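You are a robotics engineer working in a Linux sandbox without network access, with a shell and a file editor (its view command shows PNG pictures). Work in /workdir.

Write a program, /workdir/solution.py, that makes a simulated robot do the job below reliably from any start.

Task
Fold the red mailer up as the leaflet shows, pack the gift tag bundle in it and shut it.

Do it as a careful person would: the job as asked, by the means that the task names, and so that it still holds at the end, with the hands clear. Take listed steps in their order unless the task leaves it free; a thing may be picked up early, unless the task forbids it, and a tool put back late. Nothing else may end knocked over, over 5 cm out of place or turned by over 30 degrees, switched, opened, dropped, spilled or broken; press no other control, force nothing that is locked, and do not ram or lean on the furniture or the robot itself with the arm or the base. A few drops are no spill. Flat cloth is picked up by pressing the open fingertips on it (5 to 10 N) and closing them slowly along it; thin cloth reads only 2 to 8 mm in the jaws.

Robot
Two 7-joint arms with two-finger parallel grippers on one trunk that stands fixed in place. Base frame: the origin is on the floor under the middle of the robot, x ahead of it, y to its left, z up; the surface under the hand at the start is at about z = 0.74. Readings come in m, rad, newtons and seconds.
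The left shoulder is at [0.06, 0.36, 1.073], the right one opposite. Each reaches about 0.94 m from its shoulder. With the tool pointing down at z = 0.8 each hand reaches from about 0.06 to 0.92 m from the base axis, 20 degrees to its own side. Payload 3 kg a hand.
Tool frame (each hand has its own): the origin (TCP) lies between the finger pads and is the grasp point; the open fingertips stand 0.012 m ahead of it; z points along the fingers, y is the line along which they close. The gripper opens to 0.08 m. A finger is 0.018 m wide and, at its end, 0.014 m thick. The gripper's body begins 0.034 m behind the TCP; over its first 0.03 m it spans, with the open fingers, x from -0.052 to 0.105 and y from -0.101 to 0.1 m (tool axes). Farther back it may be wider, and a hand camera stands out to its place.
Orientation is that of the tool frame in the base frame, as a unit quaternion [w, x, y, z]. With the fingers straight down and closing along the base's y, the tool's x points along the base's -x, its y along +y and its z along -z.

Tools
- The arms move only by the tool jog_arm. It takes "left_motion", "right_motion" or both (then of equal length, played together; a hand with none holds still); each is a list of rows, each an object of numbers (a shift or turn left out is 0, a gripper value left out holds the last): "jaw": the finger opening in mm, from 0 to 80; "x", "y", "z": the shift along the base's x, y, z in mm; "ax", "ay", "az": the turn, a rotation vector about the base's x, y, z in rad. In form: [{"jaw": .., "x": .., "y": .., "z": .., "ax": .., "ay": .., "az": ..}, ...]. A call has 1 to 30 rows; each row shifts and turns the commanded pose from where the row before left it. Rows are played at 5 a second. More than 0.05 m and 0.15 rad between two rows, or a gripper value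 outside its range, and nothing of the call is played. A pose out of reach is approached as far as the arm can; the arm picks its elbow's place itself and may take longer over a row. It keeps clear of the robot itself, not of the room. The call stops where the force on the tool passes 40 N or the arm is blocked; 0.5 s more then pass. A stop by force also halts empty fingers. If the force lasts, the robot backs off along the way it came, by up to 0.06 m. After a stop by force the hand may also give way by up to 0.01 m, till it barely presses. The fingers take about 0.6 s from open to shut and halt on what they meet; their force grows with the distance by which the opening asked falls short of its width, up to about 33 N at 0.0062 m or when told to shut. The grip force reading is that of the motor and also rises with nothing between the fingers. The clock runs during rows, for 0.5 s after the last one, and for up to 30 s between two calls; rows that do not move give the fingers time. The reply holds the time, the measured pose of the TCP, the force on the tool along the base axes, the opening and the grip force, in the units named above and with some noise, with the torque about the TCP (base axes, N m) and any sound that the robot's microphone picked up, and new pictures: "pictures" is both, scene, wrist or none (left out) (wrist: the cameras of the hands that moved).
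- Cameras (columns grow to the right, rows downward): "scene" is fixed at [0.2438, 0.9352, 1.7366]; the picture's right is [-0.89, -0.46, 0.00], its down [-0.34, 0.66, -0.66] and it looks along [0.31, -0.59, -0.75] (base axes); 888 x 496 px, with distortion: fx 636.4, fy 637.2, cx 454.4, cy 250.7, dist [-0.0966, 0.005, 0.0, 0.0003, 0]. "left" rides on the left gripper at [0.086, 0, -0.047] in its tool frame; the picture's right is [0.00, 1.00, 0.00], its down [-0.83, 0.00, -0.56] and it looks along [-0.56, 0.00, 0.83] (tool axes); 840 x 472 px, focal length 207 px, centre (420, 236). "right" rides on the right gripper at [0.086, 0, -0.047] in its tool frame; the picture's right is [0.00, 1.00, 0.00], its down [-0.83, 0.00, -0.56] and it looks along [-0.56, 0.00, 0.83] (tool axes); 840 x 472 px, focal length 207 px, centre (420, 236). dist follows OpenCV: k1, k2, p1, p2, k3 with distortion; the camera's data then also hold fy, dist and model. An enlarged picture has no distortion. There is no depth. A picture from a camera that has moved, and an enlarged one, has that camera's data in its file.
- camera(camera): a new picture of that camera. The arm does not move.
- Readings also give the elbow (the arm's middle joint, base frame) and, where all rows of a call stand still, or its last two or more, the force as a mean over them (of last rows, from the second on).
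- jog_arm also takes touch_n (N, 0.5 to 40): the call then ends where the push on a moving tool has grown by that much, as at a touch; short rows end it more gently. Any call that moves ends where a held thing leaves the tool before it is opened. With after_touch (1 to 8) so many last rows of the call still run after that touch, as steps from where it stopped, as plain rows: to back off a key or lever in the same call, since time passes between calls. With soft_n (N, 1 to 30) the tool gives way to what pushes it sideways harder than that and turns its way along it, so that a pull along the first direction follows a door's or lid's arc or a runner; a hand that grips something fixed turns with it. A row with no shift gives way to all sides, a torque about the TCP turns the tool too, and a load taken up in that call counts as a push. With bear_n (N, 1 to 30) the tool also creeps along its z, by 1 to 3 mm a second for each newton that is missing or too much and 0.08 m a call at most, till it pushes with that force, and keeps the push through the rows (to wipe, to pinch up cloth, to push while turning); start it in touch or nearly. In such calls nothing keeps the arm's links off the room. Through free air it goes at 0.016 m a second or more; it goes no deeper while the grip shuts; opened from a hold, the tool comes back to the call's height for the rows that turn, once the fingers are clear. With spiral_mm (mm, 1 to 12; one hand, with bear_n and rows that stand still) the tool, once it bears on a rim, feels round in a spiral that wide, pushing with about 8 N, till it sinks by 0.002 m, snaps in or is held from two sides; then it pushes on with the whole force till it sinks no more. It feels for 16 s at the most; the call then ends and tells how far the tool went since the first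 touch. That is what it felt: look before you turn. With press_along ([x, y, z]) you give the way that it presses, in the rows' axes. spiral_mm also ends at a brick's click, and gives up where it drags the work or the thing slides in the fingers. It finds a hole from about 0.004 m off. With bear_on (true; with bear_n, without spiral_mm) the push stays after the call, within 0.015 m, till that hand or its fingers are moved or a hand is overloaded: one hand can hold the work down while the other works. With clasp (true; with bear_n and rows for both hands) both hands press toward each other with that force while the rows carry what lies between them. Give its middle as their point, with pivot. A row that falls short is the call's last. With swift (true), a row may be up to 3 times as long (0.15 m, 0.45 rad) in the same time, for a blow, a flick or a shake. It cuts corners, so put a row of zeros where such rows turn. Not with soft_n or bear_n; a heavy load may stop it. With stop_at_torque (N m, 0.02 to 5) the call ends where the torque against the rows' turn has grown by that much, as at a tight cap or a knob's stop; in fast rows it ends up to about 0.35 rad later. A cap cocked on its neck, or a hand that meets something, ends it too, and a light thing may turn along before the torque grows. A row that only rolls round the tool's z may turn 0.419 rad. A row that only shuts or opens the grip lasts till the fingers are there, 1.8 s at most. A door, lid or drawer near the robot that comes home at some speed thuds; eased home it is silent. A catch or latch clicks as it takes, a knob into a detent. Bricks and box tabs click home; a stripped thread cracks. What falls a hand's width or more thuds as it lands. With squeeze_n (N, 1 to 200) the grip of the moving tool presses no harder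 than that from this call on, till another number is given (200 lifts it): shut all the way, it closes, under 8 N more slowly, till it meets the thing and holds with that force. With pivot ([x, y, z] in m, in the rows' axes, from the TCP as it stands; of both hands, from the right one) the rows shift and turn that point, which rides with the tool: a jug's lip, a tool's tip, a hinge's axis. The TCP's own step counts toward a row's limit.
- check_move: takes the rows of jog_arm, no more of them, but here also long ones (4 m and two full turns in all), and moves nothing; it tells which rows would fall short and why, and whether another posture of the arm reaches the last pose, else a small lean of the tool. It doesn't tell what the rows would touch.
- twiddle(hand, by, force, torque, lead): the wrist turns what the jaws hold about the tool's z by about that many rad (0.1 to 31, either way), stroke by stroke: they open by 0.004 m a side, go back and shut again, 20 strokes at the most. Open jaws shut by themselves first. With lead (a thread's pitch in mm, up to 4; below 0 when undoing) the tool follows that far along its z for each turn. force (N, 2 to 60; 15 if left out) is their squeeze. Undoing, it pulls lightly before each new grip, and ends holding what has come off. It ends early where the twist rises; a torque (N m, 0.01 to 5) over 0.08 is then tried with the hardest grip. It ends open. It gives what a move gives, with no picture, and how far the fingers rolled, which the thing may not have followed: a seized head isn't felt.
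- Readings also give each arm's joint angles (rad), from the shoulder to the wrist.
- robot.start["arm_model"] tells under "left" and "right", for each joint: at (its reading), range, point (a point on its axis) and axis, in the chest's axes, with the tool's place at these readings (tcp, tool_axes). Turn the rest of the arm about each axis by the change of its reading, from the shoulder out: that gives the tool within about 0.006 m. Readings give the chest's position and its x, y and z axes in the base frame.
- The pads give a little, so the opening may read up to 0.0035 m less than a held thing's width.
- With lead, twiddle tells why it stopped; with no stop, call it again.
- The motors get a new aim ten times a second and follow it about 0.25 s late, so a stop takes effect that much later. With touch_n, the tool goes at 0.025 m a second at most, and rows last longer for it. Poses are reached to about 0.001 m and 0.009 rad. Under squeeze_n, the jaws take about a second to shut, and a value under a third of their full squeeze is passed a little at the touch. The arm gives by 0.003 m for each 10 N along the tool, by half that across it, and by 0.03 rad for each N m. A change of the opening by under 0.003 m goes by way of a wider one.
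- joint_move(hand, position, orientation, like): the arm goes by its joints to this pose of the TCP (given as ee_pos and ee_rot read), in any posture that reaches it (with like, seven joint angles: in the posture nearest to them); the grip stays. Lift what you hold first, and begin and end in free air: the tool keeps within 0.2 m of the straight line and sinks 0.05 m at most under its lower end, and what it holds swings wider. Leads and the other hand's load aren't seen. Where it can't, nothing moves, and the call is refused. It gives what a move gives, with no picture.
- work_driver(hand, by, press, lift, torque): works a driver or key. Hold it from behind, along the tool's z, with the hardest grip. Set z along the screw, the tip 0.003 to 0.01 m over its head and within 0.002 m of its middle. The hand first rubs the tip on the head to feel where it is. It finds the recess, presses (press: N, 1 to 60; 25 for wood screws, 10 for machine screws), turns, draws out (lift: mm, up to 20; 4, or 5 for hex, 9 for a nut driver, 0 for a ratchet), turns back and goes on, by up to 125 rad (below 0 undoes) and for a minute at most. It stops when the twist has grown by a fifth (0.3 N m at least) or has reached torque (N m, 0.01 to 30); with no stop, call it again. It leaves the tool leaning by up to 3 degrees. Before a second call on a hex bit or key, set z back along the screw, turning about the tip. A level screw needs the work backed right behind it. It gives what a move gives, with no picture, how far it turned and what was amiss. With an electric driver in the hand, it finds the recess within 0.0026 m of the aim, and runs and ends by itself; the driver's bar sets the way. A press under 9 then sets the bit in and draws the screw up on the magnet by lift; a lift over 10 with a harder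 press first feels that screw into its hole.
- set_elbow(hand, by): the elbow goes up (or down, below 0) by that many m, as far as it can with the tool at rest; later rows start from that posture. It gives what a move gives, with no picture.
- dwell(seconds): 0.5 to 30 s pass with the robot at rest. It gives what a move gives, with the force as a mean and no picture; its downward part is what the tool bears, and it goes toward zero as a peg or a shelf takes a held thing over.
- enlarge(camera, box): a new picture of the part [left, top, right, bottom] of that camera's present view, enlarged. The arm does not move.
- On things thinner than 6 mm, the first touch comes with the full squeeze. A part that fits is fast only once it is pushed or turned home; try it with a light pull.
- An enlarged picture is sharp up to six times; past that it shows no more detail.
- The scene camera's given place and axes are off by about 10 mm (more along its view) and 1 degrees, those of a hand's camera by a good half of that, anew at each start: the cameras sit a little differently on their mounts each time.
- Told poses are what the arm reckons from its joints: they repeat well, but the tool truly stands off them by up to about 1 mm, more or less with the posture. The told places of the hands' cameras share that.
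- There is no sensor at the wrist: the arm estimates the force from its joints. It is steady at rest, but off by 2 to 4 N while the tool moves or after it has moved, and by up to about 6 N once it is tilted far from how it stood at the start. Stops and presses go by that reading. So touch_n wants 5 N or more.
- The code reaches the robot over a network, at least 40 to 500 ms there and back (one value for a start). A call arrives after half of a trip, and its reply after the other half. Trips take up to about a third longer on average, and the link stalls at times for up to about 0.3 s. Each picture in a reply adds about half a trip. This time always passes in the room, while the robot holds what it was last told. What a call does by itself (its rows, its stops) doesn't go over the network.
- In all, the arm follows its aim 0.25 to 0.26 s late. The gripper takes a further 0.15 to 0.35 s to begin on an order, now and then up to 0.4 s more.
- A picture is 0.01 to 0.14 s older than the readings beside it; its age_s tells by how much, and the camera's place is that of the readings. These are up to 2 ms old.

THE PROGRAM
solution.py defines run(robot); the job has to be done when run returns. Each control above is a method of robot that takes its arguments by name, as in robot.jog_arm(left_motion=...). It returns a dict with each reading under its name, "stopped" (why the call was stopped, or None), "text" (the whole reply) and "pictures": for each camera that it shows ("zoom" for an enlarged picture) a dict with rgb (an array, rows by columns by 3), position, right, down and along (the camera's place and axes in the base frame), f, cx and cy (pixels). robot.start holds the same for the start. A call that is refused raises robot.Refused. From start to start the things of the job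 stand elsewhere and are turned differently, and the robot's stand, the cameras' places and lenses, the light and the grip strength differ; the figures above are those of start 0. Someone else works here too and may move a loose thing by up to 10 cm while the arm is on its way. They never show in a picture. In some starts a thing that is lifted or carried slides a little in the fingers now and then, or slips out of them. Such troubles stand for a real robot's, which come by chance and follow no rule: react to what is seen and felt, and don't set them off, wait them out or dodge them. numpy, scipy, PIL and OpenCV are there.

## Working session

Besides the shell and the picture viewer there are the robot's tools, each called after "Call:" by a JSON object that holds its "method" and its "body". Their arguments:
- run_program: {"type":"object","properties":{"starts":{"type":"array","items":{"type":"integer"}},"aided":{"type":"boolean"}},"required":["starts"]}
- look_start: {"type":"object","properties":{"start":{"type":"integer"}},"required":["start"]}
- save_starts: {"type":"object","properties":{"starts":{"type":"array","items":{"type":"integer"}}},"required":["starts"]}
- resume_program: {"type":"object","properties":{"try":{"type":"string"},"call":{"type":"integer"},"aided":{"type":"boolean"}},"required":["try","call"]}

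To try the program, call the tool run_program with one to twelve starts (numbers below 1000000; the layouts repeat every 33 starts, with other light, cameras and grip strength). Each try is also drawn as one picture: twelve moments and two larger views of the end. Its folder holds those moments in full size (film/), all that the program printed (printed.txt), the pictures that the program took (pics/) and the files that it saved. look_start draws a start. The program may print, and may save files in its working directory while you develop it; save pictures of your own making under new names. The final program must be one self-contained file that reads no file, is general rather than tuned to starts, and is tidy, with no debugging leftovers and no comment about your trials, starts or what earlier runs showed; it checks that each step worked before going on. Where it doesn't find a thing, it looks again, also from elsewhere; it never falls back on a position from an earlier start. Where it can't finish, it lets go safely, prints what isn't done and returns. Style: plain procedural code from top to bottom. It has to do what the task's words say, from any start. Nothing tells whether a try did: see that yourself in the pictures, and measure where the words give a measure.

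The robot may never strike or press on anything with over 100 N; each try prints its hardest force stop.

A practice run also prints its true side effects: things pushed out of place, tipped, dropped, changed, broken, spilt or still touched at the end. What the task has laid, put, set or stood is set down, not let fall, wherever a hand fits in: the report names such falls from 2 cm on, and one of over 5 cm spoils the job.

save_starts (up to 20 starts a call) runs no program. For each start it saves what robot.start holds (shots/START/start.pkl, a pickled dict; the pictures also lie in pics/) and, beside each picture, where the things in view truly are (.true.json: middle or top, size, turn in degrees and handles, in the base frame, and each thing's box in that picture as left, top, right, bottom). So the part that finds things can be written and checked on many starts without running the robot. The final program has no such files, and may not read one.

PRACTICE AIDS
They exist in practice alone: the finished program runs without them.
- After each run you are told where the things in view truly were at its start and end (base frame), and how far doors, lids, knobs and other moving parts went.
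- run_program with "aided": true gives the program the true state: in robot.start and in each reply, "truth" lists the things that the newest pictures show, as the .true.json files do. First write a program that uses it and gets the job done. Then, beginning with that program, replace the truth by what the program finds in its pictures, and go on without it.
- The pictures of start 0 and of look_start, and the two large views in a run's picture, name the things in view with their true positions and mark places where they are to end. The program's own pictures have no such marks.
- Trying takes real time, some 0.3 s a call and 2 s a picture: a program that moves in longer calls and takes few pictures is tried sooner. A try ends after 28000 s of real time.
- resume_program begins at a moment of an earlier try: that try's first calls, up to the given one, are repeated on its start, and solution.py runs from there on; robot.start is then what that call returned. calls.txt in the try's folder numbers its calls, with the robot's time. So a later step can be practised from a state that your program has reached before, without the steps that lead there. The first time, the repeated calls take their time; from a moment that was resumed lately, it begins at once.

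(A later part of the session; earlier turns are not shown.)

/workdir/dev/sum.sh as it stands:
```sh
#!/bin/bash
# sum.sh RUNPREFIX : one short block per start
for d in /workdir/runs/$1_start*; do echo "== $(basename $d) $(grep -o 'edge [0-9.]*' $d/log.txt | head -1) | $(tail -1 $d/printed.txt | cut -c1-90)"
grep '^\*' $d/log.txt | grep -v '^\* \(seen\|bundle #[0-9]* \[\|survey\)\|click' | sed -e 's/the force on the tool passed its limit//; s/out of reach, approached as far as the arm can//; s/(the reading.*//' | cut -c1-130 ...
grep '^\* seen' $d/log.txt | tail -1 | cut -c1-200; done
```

```bash
cd /workdir && bash dev/sum.sh 058 14
```

```text
== 058_start11 edge 396.2 | Not done: shutting (a wing of the lid is not folded).
* STOPPED stopped in row 1 (left hand):  at 40 N 
* STOPPED stopped in row 2 (right hand):  at 40 N 
* BLOCKED fold_wing
* STOPPED stopped in row 4 (right hand):  at 40 N 
* BLOCKED fold_wing
* STOPPED stopped in row 4 (right hand):  at 40 N 
* BLOCKED fold_wing
* seen #371 t=778 [653.4 16.4 -90.5] sh0.88 err[0.4 -1.4 -0.5] back=87 lid=-1 flap=2 w-=108 | rbe=89 rfe=90 riwa=91 rlwi=97 rowa=89 rwat=88 tf=1
== 058_start18 edge 498.4 | Not done: folding, packing, shutting (the back wall is not up).
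* STOPPED stopped in row 3 (right hand): the force on the tool changed by as much as was asked; the  [-0.19 0.19 -0.10 2.10 0.02 0
* BLOCKED move_bundle
* bundle #37 None true [555 -245 751 -1]
* STOPPED stopped in row 12 (left hand):  at 40 N 
* STOPPED stopped in row 8 (left hand):  at 50 N 
* STOPPED stopped in row 14 (left hand):  at 42 N 
* BLOCKED raise_back_wall
* STOPPED stopped in row 11 (right hand):  at 40 N (the readin [-0.21 0.50 0.56 2.34 1.79 0.26 -2.66] [0.18 1.03 0.53 1.53 0.10 0.
* STOPPED stopped in row 7 (left hand):  at 48 N 
* BLOCKED raise_back_wall
* STOPPED stopped in row 14 (left hand):  at 40 N 
* BLOCKED raise_back_wall
* seen #183 t=406 [617.3 83.7 26.2] sh0.86 err[-0.5 1.8 -0.2] front=84 back=22 lid=67 flap=-10 | l=65 lfe=-32 tf=-10
== 058_start25 edge 348.8 | Not done: folding, packing, shutting (an arm was blocked).
*  > left hand : row 3 (row 3: joint 4 at its end (1 is at the shoulder); short by 0.013 m and 0.0 rad)
*  > left hand : row 1 (row 1: joint 4 at its end (1 is at the shoulder); short by 0.008 m and 0.0 rad)
*  > left hand : row 2 (row 2: joint 4 at its end (1 is at the shoulder); short by 0.008 m and 0.0 rad)
*  > left hand : row 1 (row 1: joint 4 at its end (1 is at the shoulder); short by 0.01 m and 0.0 rad)
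* seen #54 t=89 [511.2 158.4 -176.0] sh1.00 err[0.2 -0.6 0.0]  | 
== 058_start26 edge 348.5 | Not done: shutting (the lid is not shut).
* STOPPED stopped in row 9 (left hand):  at 40 N 
* STOPPED stopped in row 5 (right hand):  at 40 N 
* BLOCKED shut_lid
* STOPPED stopped in row 6 (right hand):  at 47 N 
* BLOCKED shut_lid
* STOPPED stopped in row 7 (right hand):  at 51 N 
* BLOCKED shut_lid
* STOPPED stopped in row 4 (left hand):  at 46 N 
* BLOCKED shut_lid
* seen #421 t=893 [519.7 -44.0 1.1] sh0.83 err[1.3 -1.0 -0.1] back=90 lid=7 flap=-7 | fwa=92 l=6 rfe=90 riwa=82 rlwi=56 rowa=90 rwat=97
== 058_start32 edge 547.1 | Not done: shutting (the lid is not shut).
* STOPPED stopped in row 5 (left hand):  at 46 N 
* BLOCKED fold_wing
* STOPPED stopped in row 5 (right hand):  at 40 N 
* BLOCKED carry
* STOPPED stopped in row 8 (right hand):  at 44 N 
* BLOCKED shut_lid
* STOPPED stopped in row 7 (right hand):  at 44 N 
* BLOCKED shut_lid
* STOPPED stopped in row 7 (right hand):  at 43 N 
* BLOCKED shut_lid
* BLOCKED carry
* STOPPED stopped in row 7 (right hand):  at 43 N 
* BLOCKED shut_lid
* seen #463 t=1153 [732.5 -21.7 10.3] sh0.85 err[0.6 0.6 -0.3] back=88 lid=17 flap=51 | fwa=92 l=16 lbe=90 lfe=90 liwa=83 llwi=55 lowa=90 lwat=97 tf=57
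== 058_start4 edge 394.8 | The mailer is folded, packed and shut.
* STOPPED stopped in row 2 (left hand): the held thing left the tool; the commanded pose is now the  [0.54 0.71 -0.10 1.89 0.14 0.
* STOPPED stopped in row 3 (right hand): the held thing left the tool; the commanded pose is now the [0.27 0.68 0.24 1.95 -0.28 0.
* STOPPED stopped in row 4 (right hand):  at 42 N 
* BLOCKED shut_lid
* seen #373 t=844 [559.6 13.9 -0.1] sh0.87 err[1.4 -0.8 0.1] back=89 lid=92 flap=75 | fwa=91 l=94 rfe=90 riwa=91 rlwi=98 rowa=89 rwat=89 tf=85
== 058_start5 edge 445.4 | Not done: shutting (the lid is not shut).
* STOPPED stopped in row 2 (left hand):  at 40 N 
* BLOCKED close_side
* STOPPED stopped in row 5 (left hand):  at 40 N 
* BLOCKED fold_wing
* STOPPED stopped in row 5 (right hand):  at 41 N 
* BLOCKED carry
* STOPPED stopped in row 7 (right hand):  at 48 N 
* BLOCKED shut_lid
* STOPPED stopped in row 7 (right hand):  at 49 N 
* BLOCKED shut_lid
* STOPPED stopped in row 6 (right hand):  at 46 N 
* BLOCKED shut_lid
* STOPPED stopped in row 7 (right hand):  at 46 N 
* BLOCKED shut_lid
* seen #482 t=1058 [611.6 -19.1 1.4] sh0.86 err[1.3 -1.9 -0.4] back=92 lid=7 flap=25 | fwa=92 lfe=90 llwi=96 lwat=87 rfe=90 rlwi=55 rwat=97
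== 058_start8 edge 492.7 | Not done: folding, packing, shutting (the back wall is not up).
* STOPPED stopped in row 10 (right hand):  at 40 N (the readin [-0.10 0.46 0.46 2.36 1.86 0.32 -2.68] [0.24 0.99 0.45 1.57 0.22 0.
* STOPPED stopped in row 8 (left hand):  at 40 N 
* STOPPED stopped in row 12 (left hand):  at 43 N 
* BLOCKED raise_back_wall
* STOPPED stopped in row 14 (left hand):  at 43 N 
* STOPPED stopped in row 6 (left hand):  at 47 N 
* BLOCKED raise_back_wall
* STOPPED stopped in row 15 (left hand):  at 40 N 
* BLOCKED raise_back_wall
* seen #155 t=333 [613.8 94.9 35.0] sh0.85 err[1.1 -0.7 -1.0] front=82 back=20 lid=70 flap=-11 | bwa=22 l=68 lfe=-25 tf=-10
```

```bash
cd /workdir && grep -n 'raise_back_wall' runs/058_start8/log.txt | head -1; awk '/raise_back_wall|press:/{f=1} f' runs/058_start8/log.txt | sed -n 1,60p | cut -c1-230
```

```text
45:  raise_back_wall:12 #85 t=162 L[-39.8 264.1 -15.1] f[2 -2 2] w0.0 R[1.0 -11.5 5.5] f[-0 1 19] | fwa=83 lfe=-25 rfe=-25 [3 0 1] y-1 t0
  press:5 #57 t=89 L[-24.6 12.6 12.7] f[-1 2 1] |  [-1 2 1] y-1 t0
  press:6 #58 t=91 L[-24.4 12.3 5.3] f[1 -0 21] |  [-1 2 1] y-1 t0
  raise_front_wall:9 #60 t=96 L[-24.4 12.4 5.3] f[0 -0 22] R[29.3 -115.4 -26.1] f[0 1 0] w0.0 |  [-1 3 1] y-1 t0
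  raise_front_wall:10 #61 t=101 L[-24.3 13.0 5.1] f[1 0 20] R[28.6 -33.2 22.7] f[-1 -2 3] w0.0 | fwa=138 [-1 3 1] y-1 t0
  raise_front_wall:11 #62 t=106 L[-24.4 13.1 5.1] f[1 1 20] R[28.9 -26.2 13.0] f[2 -2 9] w0.0 | fwa=156 lfe=-53 rfe=-53 [-1 3 1] y-1 t0
  raise_front_wall:12 #63 t=109 L[-24.4 13.1 5.1] f[0 -0 20] R[29.4 -119.0 67.4] f[-1 0 -2] w0.0 | fwa=88 lfe=-25 rfe=-25 [-1 3 1] y-1 t0
* seen #69 t=122 [553.7 85.6 -88.0] sh0.89 err[-1.4 2.3 -1.0] front=89 | 
  pinch_front_wall:4 #71 t=128 R[-33.2 -53.9 23.1] f[-1 -1 0] | fwa=88 lfe=-25 rfe=-25 [-1 2 1] y-1 t0
  pinch_front_wall:5 #72 t=129 R[-33.2 -53.7 23.3] f[-1 -1 1] w1.4 | fwa=89 lfe=-25 rfe=-25 [-1 0 1] y-1 t0
  carry:8 #73 t=135 R[32.2 29.7 23.6] f[0 1 1] w1.4 | fwa=89 lfe=-25 rfe=-25 [-29 39 1] y112 t0
  release_front_wall:2 #74 t=137 R[32.2 29.7 17.1] f[1 0 0] | fwa=83 lfe=-25 rfe=-25 [-20 43 1] y112 t0
* seen #80 t=151 [592.7 106.5 24.7] sh0.86 err[2.8 0.4 -0.7] front=84 | lfe=-25
  press:5 #82 t=156 R[1.9 -11.0 14.4] f[-1 0 1] | fwa=84 lfe=-25 rfe=-25 [3 0 1] y-1 t0
  press:6 #83 t=157 R[1.0 -11.5 5.5] f[0 0 19] | fwa=83 lfe=-25 rfe=-25 [3 0 1] y-1 t0
  raise_back_wall:12 #85 t=162 L[-39.8 264.1 -15.1] f[2 -2 2] w0.0 R[1.0 -11.5 5.5] f[-0 1 19] | fwa=83 lfe=-25 rfe=-25 [3 0 1] y-1 t0
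  raise_back_wall:13 #86 t=165 L[-40.5 250.9 17.7] f[2 -1 1] w0.0 R[1.0 -11.5 5.5] f[-0 1 20] | bwa=6 fwa=83 l=5 lfe=-25 rfe=-25 [3 0 1] y-1 t0
  raise_back_wall:14 #87 t=171 L[-40.6 87.9 100.1] f[2 0 2] w0.0 R[1.0 -11.5 5.5] f[0 0 19] | bwa=47 fwa=83 l=51 lfe=-25 rfe=-25 tf=1 [3 0 1] y-1 t0
  raise_back_wall:14 #88 t=174 L[-40.6 84.7 40.1] f[2 0 2] w0.0 R[1.6 -12.5 5.8] f[-1 -1 3] | bwa=30 fwa=83 l=83 lfe=-25 rfe=-25 tf=-1 [4 -12 1] y0 t0
* STOPPED stopped in row 10 (right hand): the force on the tool passed its limit at 40 N (the readin [-0.10 0.46 0.46 2.36 1.86 0.32 -2.68] [0.24 0.99 0.45 1.57 0.22 0.61 -1.68]
  raise_back_wall:14 #89 t=176 L[-40.6 64.3 46.2] f[-0 1 2] R[1.9 -13.8 6.2] f[0 -0 3] | bwa=39 fwa=83 l=81 lfe=-25 rfe=-25 [7 -24 1] y1 t0
* STOPPED stopped in row 8 (left hand): the force on the tool passed its limit at 40 N (the readings [-0.07 0.47 0.47 2.32 1.83 0.27 -2.60] [0.22 0.99 0.47 1.57 0.22 0.61 -1.70]
  raise_back_wall:14 #90 t=179 L[-39.8 53.0 43.4] f[3 -0 2] R[2.5 -18.7 6.1] f[1 -1 1] | bwa=38 fwa=83 l=92 lfe=-25 rfe=-25 [8 -34 1] y1 t0
* STOPPED stopped in row 12 (left hand): the force on the tool passed its limit at 43 N (the reading [-0.03 0.49 0.47 2.29 1.83 0.22 -2.57] [0.21 0.99 0.47 1.57 0.22 0.62 -1.71]
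  back_out:6 #91 t=180 L[-39.9 53.3 44.0] f[3 -0 2] R[1.9 -17.3 6.0] f[-1 -1 3] | bwa=36 fwa=83 l=86 lfe=-25 rfe=-25 [8 -36 1] y2 t0
  back_out:7 #92 t=182 L[-39.8 53.0 43.5] f[3 -1 1] R[1.7 -41.7 48.8] f[-0 1 0] | bwa=32 fwa=83 l=58 lfe=-25 rfe=-25 [12 -50 1] y3 t0
  back_out:7 #93 t=183 L[-40.3 83.1 84.3] f[3 -2 -2] R[2.0 -41.8 48.5] f[-1 0 0] | bwa=32 fwa=83 l=51 lfe=-25 rfe=-25 [11 -51 1] y3 t0
* BLOCKED raise_back_wall
* seen #100 t=195 [622.1 64.1 29.5] sh0.83 err[2.1 -0.2 -1.5] front=84 back=31 lid=52 flap=-0 | fwa=83 l=51 lfe=-25
  pinch_front_wall:4 #102 t=204 R[-33.6 -53.9 23.8] f[1 -0 0] | bwa=32 fwa=83 l=51 lfe=-25 rfe=-25 [2 -0 1] y-1 t0
  pinch_front_wall:5 #103 t=205 R[-33.6 -53.9 23.8] f[1 0 1] w1.8 | bwa=29 fwa=91 l=49 lfe=-25 rfe=-25 [1 -2 1] y-0 t0
  carry:8 #104 t=206 R[-37.9 9.6 23.8] f[0 -1 2] w1.8 | bwa=29 fwa=90 l=49 lfe=-25 rfe=-25 [1 59 1] y-5 t0
  release_front_wall:2 #105 t=208 R[-37.3 9.7 18.1] f[-0 0 1] | bwa=29 fwa=88 l=49 lfe=-25 rfe=-25 [1 59 1] y-5 t0
* seen #110 t=221 [592.9 114.9 25.1] sh0.84 err[1.4 0.5 -1.1] front=88 back=28 lid=51 flap=0 | bwa=29 l=49
  press:5 #112 t=225 R[0.6 -11.4 15.0] f[-0 0 2] | bwa=29 fwa=88 l=49 lfe=-25 rfe=-25 [1 1 1] y-1 t0
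  press:6 #113 t=227 R[0.4 -11.2 5.7] f[-0 3 20] | bwa=29 fwa=82 l=49 lfe=-25 rfe=-25 [1 1 1] y-1 t0
  raise_back_wall:12 #115 t=231 L[-41.7 264.9 -13.7] f[2 -0 2] w0.0 R[0.3 -11.3 5.7] f[-1 3 20] | bwa=29 fwa=82 l=49 lfe=-25 rfe=-25 [1 1 1] y-1 t0
  raise_back_wall:13 #116 t=234 L[-41.7 250.9 18.5] f[5 -1 -0] w0.0 R[0.3 -11.3 5.7] f[-1 3 20] | bwa=29 fwa=82 l=49 lfe=-25 rfe=-25 [1 1 1] y-1 t0
  raise_back_wall:14 #117 t=241 L[-43.4 88.3 101.1] f[2 1 1] w0.0 R[0.3 -11.4 5.7] f[0 3 19] | bwa=32 fwa=82 l=71 lfe=-25 rfe=-25 tf=1 [1 1 1] y-1 t0
  raise_back_wall:14 #118 t=244 L[-41.1 60.0 45.4] f[1 1 4] R[1.0 -18.6 6.3] f[-2 1 1] | bwa=27 fwa=82 l=103 lfe=-25 rfe=-25 tf=-9 [7 -23 1] y2 t0
* STOPPED stopped in row 14 (left hand): the force on the tool passed its limit at 43 N (the reading [-0.20 0.52 0.61 2.31 1.80 0.16 -2.59] [0.20 1.02 0.51 1.54 0.13 0.63 -1.65]
  raise_back_wall:14 #119 t=246 L[-40.6 52.8 40.3] f[2 3 5] R[3.5 -21.3 6.0] f[-0 0 2] | bwa=21 fwa=82 l=92 lfe=-25 rfe=-25 tf=-10 [11 -40 1] y7 t0
* STOPPED stopped in row 6 (left hand): the force on the tool passed its limit at 47 N (the readings [-0.17 0.54 0.59 2.28 1.84 0.15 -2.63] [0.19 1.03 0.51 1.53 0.13 0.64 -1.65]
  back_out:6 #120 t=248 L[-40.4 53.4 41.2] f[4 1 5] R[2.3 -20.4 5.9] f[-2 0 5] | bwa=23 fwa=82 l=86 lfe=-25 rfe=-25 tf=-10 [11 -41 1] y7 t0
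  back_out:7 #121 t=249 L[-40.2 53.2 40.8] f[4 -0 4] R[2.7 -45.1 48.1] f[-2 0 -0] | bwa=25 fwa=82 l=65 lfe=-25 rfe=-25 tf=-10 [14 -52 1] y9 t0
  back_out:7 #122 t=251 L[-40.7 82.3 81.1] f[1 -0 1] R[2.8 -45.1 47.8] f[-2 -0 1] | bwa=25 fwa=82 l=59 lfe=-25 rfe=-25 tf=-10 [14 -52 1] y9 t0
* BLOCKED raise_back_wall
* seen #128 t=263 [627.7 73.9 35.1] sh0.85 err[0.3 -0.1 -1.1] front=83 back=24 lid=60 flap=-10 | l=59 lfe=-25 tf=-10
  pinch_front_wall:4 #130 t=272 R[-33.0 -53.2 22.9] f[-1 1 0] | bwa=25 fwa=82 l=59 lfe=-25 rfe=-25 [0 -0 1] y-1 t0
  pinch_front_wall:5 #131 t=273 R[-33.0 -53.2 23.0] f[-1 1 0] w1.8 | bwa=25 fwa=90 l=58 lfe=-25 rfe=-25 [-1 -0 1] y-0 t0
  carry:8 #132 t=275 R[-46.0 10.3 23.8] f[0 -0 0] w1.8 | bwa=25 fwa=90 l=57 lfe=-25 rfe=-25 [-4 56 1] y-11 t0
  release_front_wall:2 #133 t=277 R[-46.1 9.8 16.9] f[-0 1 1] | bwa=25 fwa=88 l=57 lfe=-25 rfe=-25 [-4 54 1] y-11 t0
* seen #138 t=290 [591.4 115.4 25.1] sh0.86 err[1.7 -0.2 -1.1] front=88 back=23 lid=60 flap=-10 | bwa=25 l=57 tf=-10
  press:5 #140 t=294 R[0.5 -12.0 14.5] f[-2 -0 1] | bwa=25 fwa=87 l=57 lfe=-25 rfe=-25 [2 -0 1] y-1 t0
  press:6 #141 t=296 R[0.6 -12.3 5.8] f[-2 2 24] | bwa=25 fwa=82 l=57 lfe=-25 rfe=-25 [2 -0 1] y-1 t0
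  raise_back_wall:12 #143 t=301 L[-41.1 263.9 -13.9] f[3 1 4] w0.0 R[0.6 -12.3 5.8] f[-1 3 23] | bwa=25 fwa=82 l=57 lfe=-25 rfe=-25 [2 -0 1] y-1 t0
  raise_back_wall:13 #144 t=304 L[-42.0 250.1 19.8] f[4 -1 1] w0.0 R[0.7 -12.4 5.8] f[-1 2 23] | bwa=25 fwa=82 l=57 lfe=-25 rfe=-25 [2 -0 1] y-1 t0
  raise_back_wall:14 #145 t=310 L[-42.6 87.8 101.1] f[0 -3 2] w0.0 R[0.6 -12.4 5.8] f[-2 1 23] | bwa=22 fwa=82 l=82 lfe=-25 rfe=-25 tf=-9 [2 -0 1] y-1 t0
  raise_back_wall:14 #146 t=314 L[-41.1 58.7 43.1] f[1 -0 3] R[3.6 -20.7 6.2] f[1 -1 2] | bwa=23 fwa=82 l=120 lfe=-25 rfe=-25 tf=-14 [6 -13 1] y1 t0
* STOPPED stopped in row 15 (left hand): the force on the tool passed its limit at 40 N (the reading [-0.00 0.47 0.42 2.32 1.80 0.25 -2.54] [0.16 1.04 0.55 1.54 0.07 0.62 -1.60]
  back_out:6 #147 t=315 L[-40.7 58.4 43.6] f[4 -2 3] R[2.6 -20.2 6.1] f[0 -1 3] | bwa=22 fwa=82 l=118 lfe=-25 rfe=-25 tf=-11 [4 -14 1] y2 t0
```

```bash
cd /workdir && grep -B12 -A12 'STOPPED.*left' runs/058_start18/log.txt | head -50| cut -c1-230; echo; grep 'raise_back_wall\|press:' runs/058_start4/log.txt | tail -12 | cut -c1-230
```

```text
* seen #97 t=183 [564.0 83.6 -88.7] sh0.89 err[-0.5 -2.0 -0.3] front=91 | rfe=-36
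  pinch_front_wall:4 #99 t=190 R[-34.1 -54.1 23.6] f[-1 -1 -1] | fwa=91 lfe=-36 rfe=-36 [-0 -2 1] y-0 t0
  pinch_front_wall:5 #100 t=191 R[-34.2 -54.0 23.8] f[-2 -0 -1] w1.5 | fwa=91 lfe=-36 rfe=-36 [-0 -1 1] y-0 t0
  carry:8 #101 t=197 R[32.7 25.8 23.8] f[-4 3 0] w1.5 | fwa=91 lfe=-36 rfe=-36 [-29 37 1] y113 t0
  release_front_wall:2 #102 t=199 R[32.7 25.8 17.8] f[-1 -0 0] | fwa=91 lfe=-36 rfe=-36 [-39 33 1] y113 t0
* seen #108 t=214 [596.8 122.6 23.9] sh0.88 err[-0.5 0.7 0.1] front=91 | 
  press:5 #110 t=219 R[1.1 -11.1 14.7] f[2 1 -1] | fwa=89 lfe=-36 rfe=-36 [-1 1 1] y0 t0
  press:6 #111 t=221 R[1.8 -11.1 6.1] f[6 3 17] | fwa=83 lfe=-36 rfe=-36 [-1 1 1] y0 t0
  raise_back_wall:12 #113 t=226 L[-41.4 265.4 -14.2] f[1 1 0] w0.0 R[1.6 -11.2 6.1] f[6 3 17] | fwa=83 lfe=-36 rfe=-36 [-1 1 1] y0 t0
  raise_back_wall:13 #114 t=229 L[-41.1 251.7 19.6] f[2 2 -1] w0.0 R[1.6 -11.3 6.1] f[5 3 16] | bwa=6 fwa=83 l=5 lfe=-36 rfe=-36 [-1 1 1] y0 t0
  raise_back_wall:14 #115 t=236 L[-41.6 89.1 101.1] f[1 0 1] w0.0 R[1.5 -11.3 6.1] f[5 5 16] | bwa=46 fwa=83 l=51 lfe=-36 rfe=-35 tf=1 [-1 1 1] y0 t0
  raise_back_wall:14 #116 t=239 L[-40.3 74.7 45.6] f[-0 1 -0] R[2.1 -15.5 6.7] f[2 -3 2] | bwa=40 fwa=82 l=66 lfe=-34 rfe=-35 tf=-1 [2 -20 1] y0 t0
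* STOPPED stopped in row 12 (left hand): the force on the tool passed its limit at 40 N (the reading [-0.12 0.45 0.46 2.35 1.75 0.31 -2.59] [0.24 1.02 0.47 1.51 0.19 0.62 -1.64]
  raise_back_wall:14 #117 t=241 L[-40.9 49.2 43.2] f[2 -0 2] R[2.8 -15.7 6.7] f[-0 -0 5] | bwa=41 fwa=83 l=91 lfe=-34 rfe=-35 tf=-1 [3 -36 1] y2 t0
* STOPPED stopped in row 8 (left hand): the force on the tool passed its limit at 50 N (the readings [-0.07 0.49 0.47 2.30 1.76 0.26 -2.57] [0.23 1.03 0.49 1.51 0.20 0.62 -1.66]
  raise_back_wall:14 #118 t=244 L[-38.3 49.2 39.9] f[1 0 3] R[3.0 -17.5 6.6] f[0 -1 4] | bwa=30 fwa=83 l=83 lfe=-34 rfe=-34 tf=-1 [5 -46 1] y3 t0
* STOPPED stopped in row 14 (left hand): the force on the tool passed its limit at 42 N (the reading [-0.04 0.50 0.46 2.29 1.70 0.20 -2.48] [0.24 1.02 0.47 1.51 0.18 0.62 -1.64]
  back_out:6 #119 t=246 L[-39.0 50.0 40.3] f[1 1 2] R[3.0 -16.3 6.5] f[1 0 2] | bwa=30 fwa=83 l=74 lfe=-34 rfe=-34 tf=-1 [6 -48 1] y3 t0
  back_out:7 #120 t=248 L[-38.9 49.7 39.9] f[-0 0 0] R[2.2 -41.0 48.9] f[3 2 -2] | bwa=30 fwa=83 l=56 lfe=-34 rfe=-34 tf=-1 [10 -63 1] y5 t0
  back_out:7 #121 t=250 L[-40.0 77.7 81.7] f[0 -1 1] R[2.4 -40.9 48.8] f[1 2 -1] | bwa=30 fwa=83 l=49 lfe=-34 rfe=-34 tf=-1 [10 -63 1] y5 t0
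* BLOCKED raise_back_wall
* seen #128 t=263 [632.2 67.8 29.1] sh0.86 err[-0.5 1.6 -0.1] front=83 back=29 lid=50 flap=-0 | fwa=83 l=49 lfe=-34 tf=-1
  pinch_front_wall:4 #130 t=272 R[-32.0 -53.7 23.3] f[2 -1 -1] | bwa=30 fwa=83 l=49 lfe=-34 rfe=-34 [-1 2 1] y-0 t0
  pinch_front_wall:5 #131 t=273 R[-32.0 -53.8 23.4] f[2 -1 -2] w1.8 | bwa=28 fwa=90 l=48 lfe=-34 rfe=-34 [-1 -1 1] y-0 t0
  carry:8 #132 t=275 R[-44.3 5.8 23.2] f[2 1 -1] w1.8 | bwa=28 fwa=90 l=48 lfe=-34 rfe=-34 [-8 56 1] y-5 t0
  release_front_wall:2 #133 t=277 R[-44.5 5.6 17.1] f[2 1 -0] | bwa=28 fwa=90 l=48 lfe=-34 rfe=-34 [-8 56 1] y-5 t0
* seen #138 t=291 [599.2 111.8 24.1] sh0.86 err[-0.6 1.6 -0.1] front=90 back=28 lid=48 flap=1 | bwa=28 l=48 tf=-1
  press:5 #140 t=295 R[0.6 -11.6 15.1] f[1 -0 1] | bwa=28 fwa=87 l=47 lfe=-34 rfe=-34 [-1 2 1] y-0 t0
  press:6 #141 t=297 R[0.8 -11.4 6.3] f[2 4 20] | bwa=28 fwa=82 l=47 lfe=-34 rfe=-34 [-1 2 1] y-0 t0
  raise_back_wall:12 #143 t=302 L[-40.6 264.5 -14.9] f[-0 0 0] w0.0 R[0.9 -11.5 6.3] f[4 5 20] | bwa=28 fwa=82 l=47 lfe=-34 rfe=-34 [-1 2 1] y-0 t0
  raise_back_wall:13 #144 t=305 L[-41.0 250.4 18.3] f[1 0 -0] w0.0 R[0.8 -11.5 6.3] f[2 4 19] | bwa=28 fwa=82 l=47 lfe=-34 rfe=-34 [-1 2 1] y-0 t0
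  raise_back_wall:14 #145 t=312 L[-42.2 88.0 100.8] f[1 1 1] w0.0 R[0.8 -11.5 6.3] f[-0 4 20] | bwa=34 fwa=82 l=68 lfe=-33 rfe=-34 [-1 2 1] y-0 t0
  raise_back_wall:14 #146 t=314 L[-41.6 80.4 41.4] f[1 2 2] w0.0 R[1.6 -13.9 6.4] f[-0 -0 4] | bwa=31 fwa=82 l=108 lfe=-33 rfe=-34 [-1 -2 1] y-0 t0
* STOPPED stopped in row 11 (right hand): the force on the tool passed its limit at 40 N (the readin [-0.21 0.50 0.56 2.34 1.79 0.26 -2.66] [0.18 1.03 0.53 1.53 0.10 0.62 -1.60]
  raise_back_wall:14 #147 t=316 L[-40.0 68.9 45.6] f[0 1 1] R[2.7 -19.2 6.6] f[3 -1 1] | bwa=38 fwa=82 l=105 lfe=-32 rfe=-33 tf=-10 [-0 -7 1] y1 t0
* STOPPED stopped in row 7 (left hand): the force on the tool passed its limit at 48 N (the readings [-0.18 0.50 0.57 2.32 1.73 0.20 -2.54] [0.17 1.04 0.53 1.53 0.10 0.62 -1.62]
  back_out:6 #148 t=318 L[-40.5 69.1 45.9] f[0 0 0] R[2.1 -17.8 6.6] f[2 -1 3] | bwa=38 fwa=82 l=103 lfe=-32 rfe=-33 tf=-8 [-0 -7 1] y1 t0
  back_out:7 #149 t=320 L[-40.3 69.1 45.9] f[0 0 1] R[2.4 -42.3 49.1] f[2 2 -1] | bwa=38 fwa=82 l=103 lfe=-32 rfe=-33 tf=-8 [0 -9 1] y1 t0
  back_out:7 #150 t=322 L[-41.3 97.9 85.6] f[-1 0 -1] R[2.5 -42.4 48.8] f[2 2 -1] | bwa=32 fwa=82 l=58 lfe=-32 rfe=-33 tf=-8 [5 -22 1] y4 t0
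* BLOCKED raise_back_wall
* seen #157 t=337 [614.4 92.7 28.6] sh0.85 err[-0.7 1.8 -0.6] front=82 back=32 lid=58 flap=-8 | l=58 lfe=-32 tf=-8
  pinch_front_wall:4 #159 t=346 R[-33.1 -53.0 22.7] f[2 -0 -1] | bwa=32 fwa=82 l=58 lfe=-32 rfe=-33 [-1 2 1] y-1 t0
  pinch_front_wall:5 #160 t=347 R[-33.2 -53.1 22.8] f[2 -2 -0] w1.8 | bwa=30 fwa=90 l=56 lfe=-32 rfe=-33 [-2 0 1] y-1 t0
  carry:8 #161 t=348 R[-41.3 -24.3 23.1] f[1 1 -1] w1.8 | bwa=30 fwa=90 l=56 lfe=-32 rfe=-33 [-6 26 1] y-5 t0
  release_front_wall:2 #162 t=350 R[-41.6 -24.0 16.9] f[1 1 1] | bwa=30 fwa=90 l=56 lfe=-32 rfe=-33 [-6 26 1] y-5 t0
* seen #167 t=364 [599.0 112.8 24.1] sh0.86 err[-1.7 1.0 -0.1] front=90 back=30 lid=56 flap=-8 | bwa=30 l=56 tf=-8
  press:5 #169 t=368 R[0.6 -12.1 16.3] f[1 1 -1] | bwa=29 fwa=88 l=56 lfe=-32 rfe=-33 [-2 1 1] y-0 t0
  press:6 #170 t=370 R[0.8 -11.8 6.2] f[4 2 19] | bwa=29 fwa=82 l=56 lfe=-32 rfe=-33 [-2 1 1] y-0 t0
  raise_back_wall:12 #172 t=375 L[-42.6 264.7 -14.3] f[-1 0 0] w0.0 R[0.7 -11.9 6.2] f[3 2 18] | bwa=29 fwa=82 l=56 lfe=-32 rfe=-33 [-2 1 1] y-0 t0
  raise_back_wall:13 #173 t=378 L[-42.2 251.2 18.7] f[1 -0 -1] w0.0 R[0.7 -11.9 6.2] f[4 2 19] | bwa=29 fwa=82 l=56 lfe=-32 rfe=-32 [-2 1 1] y-0 t0

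  press:6 #72 t=125 L[-24.9 12.6 5.9] f[-1 -5 27] | rfe=1 [0 0 1] y1 t0
  press:5 #96 t=199 R[-0.9 -10.9 14.1] f[-0 -1 1] | fwa=89 lfe=-36 rfe=-36 [0 -0 1] y0 t0
  press:6 #97 t=202 R[-0.6 -11.2 6.1] f[-1 1 21] | fwa=83 lfe=-36 rfe=-36 [0 -0 1] y0 t0
  raise_back_wall:12 #99 t=206 L[-40.3 265.0 -15.6] f[2 1 -0] w0.0 R[-0.6 -11.2 6.1] f[-1 1 21] | fwa=83 lfe=-36 rfe=-36 [0 -0 1] y0 t0
  raise_back_wall:13 #100 t=209 L[-40.7 251.2 17.9] f[1 2 -1] w0.0 R[-0.6 -11.3 6.1] f[-1 1 21] | bwa=5 fwa=83 l=4 lfe=-36 rfe=-36 [0 -0 1] y0 t0
  raise_back_wall:14 #101 t=216 L[-42.2 87.6 99.3] f[0 1 -0] w0.0 R[-0.6 -11.3 6.1] f[-1 1 20] | bwa=64 fwa=83 l=22 lfe=-36 rfe=-36 tf=1 [0 -0 1] y0 t0
  raise_back_wall:14 #102 t=220 L[-41.6 29.9 25.9] f[0 7 6] w0.0 R[-0.5 -11.5 6.1] f[-1 1 20] | bwa=137 fwa=83 l=-36 lfe=-36 rfe=-36 [0 -0 1] y0 t0
  raise_back_wall:17 #103 t=223 L[-41.4 28.1 24.4] f[1 1 2] w0.0 R[-1.7 -93.6 63.9] f[-1 1 -1] | bwa=139 fwa=82 l=-12 lbe=-2 lfe=-35 rbe=-2 rfe=-34 [1 -2 1] y0 t0
  raise_back_wall:18 #104 t=225 L[-41.4 28.4 24.3] f[0 1 2] w0.0 R[-0.7 -74.8 9.6] f[-0 -1 -1] | bwa=139 fwa=82 l=-9 lbe=-2 lfe=-35 rfe=-34 [1 -2 1] y0 t0
  raise_back_wall:19 #105 t=231 L[-40.4 18.9 16.7] f[0 4 13] w0.0 R[-1.0 -74.5 9.7] f[-1 -1 -2] | bwa=154 fwa=82 l=-28 lbe=-30 lfe=-34 rfe=-34 [1 -6 1] y0 t0
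  raise_back_wall:20 #106 t=235 L[-41.2 146.5 53.5] f[0 1 0] w0.0 R[-1.2 -73.7 9.6] f[-0 -1 -1] | bwa=88 fwa=83 l=-8 lbe=-12 lfe=-34 rbe=-12 rfe=-34 [1 -8 1] y0 t0
  raise_back_wall:22 #107 t=236 L[-41.1 146.5 53.5] f[-0 2 1] w0.0 R[-1.3 -101.9 15.1] f[-0 -1 -0] | bwa=88 fwa=83 l=-8 lbe=-12 lfe=-34 rfe=-34 [1 -8 1] y0 t0
```

```bash
cd /workdir && for r in 055_start8 055_start18 055_start32 055_start2 055_start30 058_start32 058_start11 058_start26 058_start5; do echo == $r; grep 'raise_back_wall' runs/$r/log.txt | head -5 | tail -3 | cut -c1-200; done; git -C /workdir log --oneline 2>/dev/null | head -3; ls dev/old runs/055_start8 | head -40
```

```text
== 055_start8
  raise_back_wall:14 #83 t=169 L[-43.9 87.2 103.3] f[1 -2 2] w0.0 R[2.1 -8.7 5.3] f[1 2 17] | bwa=75 fwa=90 l=7 lfe=-34 rfe=-34 tf=1 [2 0 1] y-0 t0
  raise_back_wall:14 #84 t=173 L[-42.0 39.4 33.8] f[3 4 6] w0.0 R[2.0 -8.7 5.4] f[1 2 16] | bwa=122 fwa=90 l=-14 lfe=-34 rfe=-34 [2 0 1] y-0 t0
  raise_back_wall:17 #85 t=176 L[-42.2 37.1 33.7] f[2 -0 4] w0.0 R[1.7 -36.5 47.8] f[-1 -0 1] | bwa=122 fwa=90 l=-6 lfe=-34 rfe=-34 [2 -2 1] y1 t0
== 055_start18
  raise_back_wall:14 #107 t=228 L[-42.9 83.9 103.1] f[0 2 1] w0.0 R[-0.1 -10.9 5.4] f[3 3 18] | bwa=75 fwa=90 l=8 lfe=-35 rfe=-35 tf=1 [-2 1 1] y0 t0
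  raise_back_wall:14 #108 t=232 L[-40.9 36.9 33.5] f[-1 7 4] w0.0 R[-0.0 -10.9 5.4] f[4 2 17] | bwa=124 fwa=90 l=-16 lfe=-35 rfe=-35 tf=1 [-2 1 1] y0 t0
  raise_back_wall:17 #109 t=235 L[-41.0 34.6 33.1] f[-1 2 4] w0.0 R[0.6 -36.8 47.8] f[2 1 -2] | bwa=124 fwa=89 l=-10 lfe=-35 rfe=-35 [-1 -3 1] y0 t0
== 055_start32
  raise_back_wall:14 #125 t=303 L[-43.8 85.7 100.6] f[-3 -1 1] w0.0 R[0.4 -8.6 5.6] f[-1 1 19] | bwa=75 fwa=89 l=7 lfe=-36 rfe=-36 tf=1 [1 1 1] y-0 t0
  raise_back_wall:14 #126 t=308 L[-42.3 38.6 31.7] f[-3 5 5] w0.0 R[0.4 -8.7 5.6] f[-0 1 19] | bwa=124 fwa=89 l=-19 lfe=-36 rfe=-36 [1 1 1] y-0 t0
  raise_back_wall:17 #127 t=311 L[-41.8 35.4 31.3] f[-3 -1 5] w0.0 R[0.4 -35.6 47.4] f[-1 0 -0] | bwa=123 fwa=89 l=-10 lfe=-36 rfe=-36 [2 -3 1] y1 t0
== 055_start2
  raise_back_wall:14 #129 t=245 L[-42.9 85.4 102.8] f[0 2 2] w0.0 R[0.9 -8.8 5.7] f[-1 3 23] | bwa=74 fwa=90 l=7 lfe=-33 rfe=-33 tf=1 [1 -0 1] y0 t0
  raise_back_wall:14 #130 t=249 L[-41.0 37.7 33.0] f[1 9 7] w0.0 R[0.8 -8.9 5.7] f[-0 1 22] | bwa=122 fwa=90 l=-15 lfe=-33 rfe=-33 [1 -0 1] y0 t0
  raise_back_wall:17 #131 t=251 L[-41.0 35.1 32.5] f[1 3 5] w0.0 R[0.7 -36.2 46.7] f[0 1 1] | bwa=120 fwa=90 l=-6 lfe=-33 rfe=-33 [1 -5 1] y0 t0
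== 055_start30
  raise_back_wall:14 #88 t=186 L[-42.8 84.5 102.6] f[-1 0 2] w0.0 R[0.6 -8.1 5.3] f[2 1 20] | bwa=74 fwa=89 l=8 lfe=-35 rfe=-35 tf=1 [0 0 1] y1 t0
  raise_back_wall:14 #89 t=190 L[-41.0 37.0 32.3] f[-3 7 5] w0.0 R[0.6 -8.1 5.4] f[2 -0 19] | bwa=124 fwa=89 l=-21 lfe=-35 rfe=-35 tf=1 [0 0 1] y1 t0
  raise_back_wall:17 #90 t=192 L[-41.0 34.9 32.4] f[-1 1 2] w0.0 R[0.1 -35.7 47.3] f[1 -2 -1] | bwa=124 fwa=89 l=-10 lfe=-35 rfe=-35 tf=1 [-0 -3 1] y1 t0
== 058_start32
  raise_back_wall:14 #130 t=301 L[-41.4 88.7 100.9] f[-2 -1 1] w0.0 R[-0.0 -12.8 6.3] f[-3 0 22] | bwa=74 fwa=82 l=8 lfe=-26 rfe=-26 tf=1 [1 1 1] y-1 t0
  raise_back_wall:14 #131 t=306 L[-41.1 29.5 27.2] f[0 6 5] w0.0 R[0.0 -12.9 6.3] f[3 1 19] | bwa=137 fwa=82 l=-34 lfe=-26 rfe=-26 [1 1 1] y-1 t0
  raise_back_wall:17 #132 t=310 L[-41.6 28.9 25.7] f[-1 -0 3] w0.0 R[0.4 -94.1 63.5] f[0 0 1] | bwa=138 fwa=80 l=-14 lbe=-1 lfe=-26 rbe=-1 rfe=-26 [1 -0 1] y-1 t0
== 058_start11
  raise_back_wall:14 #99 t=204 L[-42.3 86.8 100.6] f[4 -0 2] w0.0 R[-0.4 -11.1 6.2] f[-3 2 20] | bwa=74 fwa=84 l=8 lbe=1 lfe=-35 rfe=-35 tf=1 [1 -2 1] y-0 t0
  raise_back_wall:14 #100 t=207 L[-41.5 28.5 27.1] f[6 4 6] w0.0 R[-0.3 -11.2 6.2] f[-2 3 20] | bwa=136 fwa=84 l=-35 lfe=-35 rfe=-35 [1 -2 1] y-0 t0
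  raise_back_wall:17 #101 t=210 L[-42.2 27.6 25.2] f[2 0 3] w0.0 R[-1.4 -93.9 62.5] f[-0 1 -1] | bwa=138 fwa=82 l=-14 lbe=-1 lfe=-35 rbe=-1 rfe=-35 [0 -3 1] y-0 t0
== 058_start26
  raise_back_wall:14 #110 t=222 L[-41.1 88.1 100.3] f[2 1 2] w0.0 R[1.1 -10.9 6.4] f[-0 1 20] | bwa=47 fwa=86 l=48 lfe=-35 rfe=-35 tf=1 [-0 -2 1] y0 t0
  raise_back_wall:14 #111 t=224 L[-40.3 89.3 39.7] f[2 2 1] R[1.1 -11.3 6.8] f[-0 -4 0] | bwa=51 fwa=86 l=37 lfe=-35 rfe=-35 tf=1 [-0 -8 1] y1 t0
  raise_back_wall:14 #112 t=228 L[-42.1 28.8 27.3] f[1 3 8] R[1.2 -11.5 6.4] f[1 -1 19] | bwa=128 fwa=86 l=-28 lfe=-35 rfe=-35 [-0 -8 1] y1 t0
== 058_start5
  raise_back_wall:14 #85 t=182 L[-41.0 87.8 100.5] f[-0 1 0] w0.0 R[-0.2 -11.3 6.1] f[1 1 19] | bwa=59 fwa=86 l=30 lfe=-31 rfe=-31 [1 -1 1] y0 t0
  raise_back_wall:14 #86 t=186 L[-40.7 29.3 26.7] f[-1 3 7] w0.0 R[-0.2 -11.5 6.1] f[2 1 19] | bwa=136 fwa=85 l=-35 lfe=-31 rfe=-31 [1 -1 1] y0 t0
  raise_back_wall:17 #87 t=189 L[-40.5 28.4 25.7] f[-0 -0 3] w0.0 R[-0.2 -93.8 63.8] f[-0 0 1] | bwa=138 fwa=83 l=-10 lfe=-31 rfe=-31 [1 -1 1] y0 t0
dev/old:
a_core.py
aid.py
b_sight.py
c_steps.py
x1.py

runs/055_start8:
calls.txt
film
film.png
log.txt
pics
printed.txt
solution.py
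state_105.pkl
state_120.pkl
state_135.pkl
state_150.pkl
state_191.pkl
state_206.pkl
state_228.pkl
state_30.pkl
state_53.pkl
state_66.pkl
state_76.pkl
state_9.pkl
state_95.pkl
```

```bash
cd /workdir && awk '/^def raise_back_wall/,/^def mirrored/' runs/055_start8/solution.py; grep -n 'def station' -A4 runs/055_start8/solution.py; grep '^\* seen' runs/055_start8/log.txt | head -6 | cut -c1-150; ls runs/058_start8/film; cat runs/058_start8/calls.txt | sed -n 84,92p | cut -c1-300
```

```text
def raise_back_wall(robot, box):
    """The lid overhangs the table: plough under it, climb down to the wall and bend that."""
    def at(v, z, lean, az=90):
        return way(box, (-42, v, z), az - 10 * np.clip((v - 100) / 130, 0, 1), lean, NOSE, 0)

    def on(angle, radius, lean, az=90, hinge=53.5):
        return at(hinge + radius * np.cos(np.radians(angle)), 0.8 + radius * np.sin(np.radians(angle)), lean, az)

    def fence(v, z):
        return way(box, (0, v, z), -90, 24, HEEL)
    press(robot, 'right', box, (0, -16), -90, 10)
    travel(robot, {'left': at(272, 0, 45)}, 100)
    move(robot, {'left': [at(272, 20, 45), at(272, -8, 45), at(258, -8, 45)]}, step=25)
    move(robot, {'left': [at(250, -8, 45), at(246, 4, 45), at(244, 25, 45)]}, step=4)
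    move(robot, {'left': [*(on(angle, 191 - angle / 12, 45) for angle in range(15, 66, 10)), on(75, 185, 48, 100), on(80, 184, 50, 110),
                          on(78, 115, 50, 110), at(84, 100, 32), at(88, 46, 32),
                          on(65, 47, 39), on(80, 47, 38), on(100, 46, 37), on(124, 45, 36)]}, step=12)
    move(robot, {'right': [shifted('right', [0, 0, 5]), fence(-22, 15), fence(-44, 44)]}, step=10)
    move(robot, {'left': [on(138, 44, 31, hinge=50)]}, step=6)
    move(robot, {'right': [fence(-50, 60), fence(-102, 60), fence(-102, 8), fence(-82, 6)]}, step=20)
    move(robot, {'left': [on(150, 44, 26, hinge=49)] + [on(158, 44, 26, hinge=49)] * 20}, step=3)
    move(robot, {'left': [on(140, 44, 30, hinge=49), on(120, 45, 33, hinge=49), on(100, 45, 36, hinge=49), on(80, 46, 38, hinge=49),
                          at(95, 48, 38), at(140, 60, 38)]}, step=12)
    move(robot, {'right': [fence(-110, 12)]})


def mirrored(box, side, point, az, lean, spot=TIP, jaw=None):
840:def station(name, edge):
841-    """Where the mailer has to lie for a step, so that both arms have room and reach."""
842-    return {'front': (edge + 59, 335 - edge / 2, -90), 'back': (edge + 100, 425 - 0.63 * edge, 25),
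843-            'sides': (max(edge + 130, 640), 15, -90), 'lid': (edge + 165, 15, 0)}[name]
844-
* seen #30 t=45 [618.5 -23.3 -123.8] sh1.00 err[-1.1 1.1 -1.2]  | 
* seen #53 t=82 [556.1 86.2 -88.0] sh0.99 err[-0.7 1.9 -1.0]  | rfe=1
* seen #66 t=120 [555.9 86.4 -87.8] sh0.89 err[-1.6 2.2 -1.2] front=91 | fwa=90 lfe=-34 rfe=-34
* seen #76 t=148 [592.4 112.0 25.5] sh0.87 err[1.9 0.2 -0.5] front=90 | lfe=-34
* seen #95 t=201 [598.3 103.7 27.9] sh0.75 err[0.8 -0.0 -0.9] front=90 back=87 lid=-12 flap=1 | bwa=86 l=-10 lbe=-10 lfe=-34 rbe=-10 tf=-1
* seen #105 t=227 [652.2 14.7 -89.2] sh0.70 err[-0.2 1.8 -0.8] front=90 back=86 lid=-15 flap=5 | fwa=89 lfe=-34 rbe=-10 rfe=-34
00_0s.png
01_19s.png
02_41s.png
03_60s.png
04_84s.png
05_101s.png
06_128s.png
07_154s.png
08_195s.png
09_229s.png
10_290s.png
11_340s.png
84 159.9 s jog_arm
85 161.9 s jog_arm
86 164.8 s jog_arm
87 171.4 s jog_arm
88 173.9 s jog_arm
89 175.8 s jog_arm
90 178.6 s jog_arm
91 180.2 s jog_arm
92 181.7 s jog_arm
```

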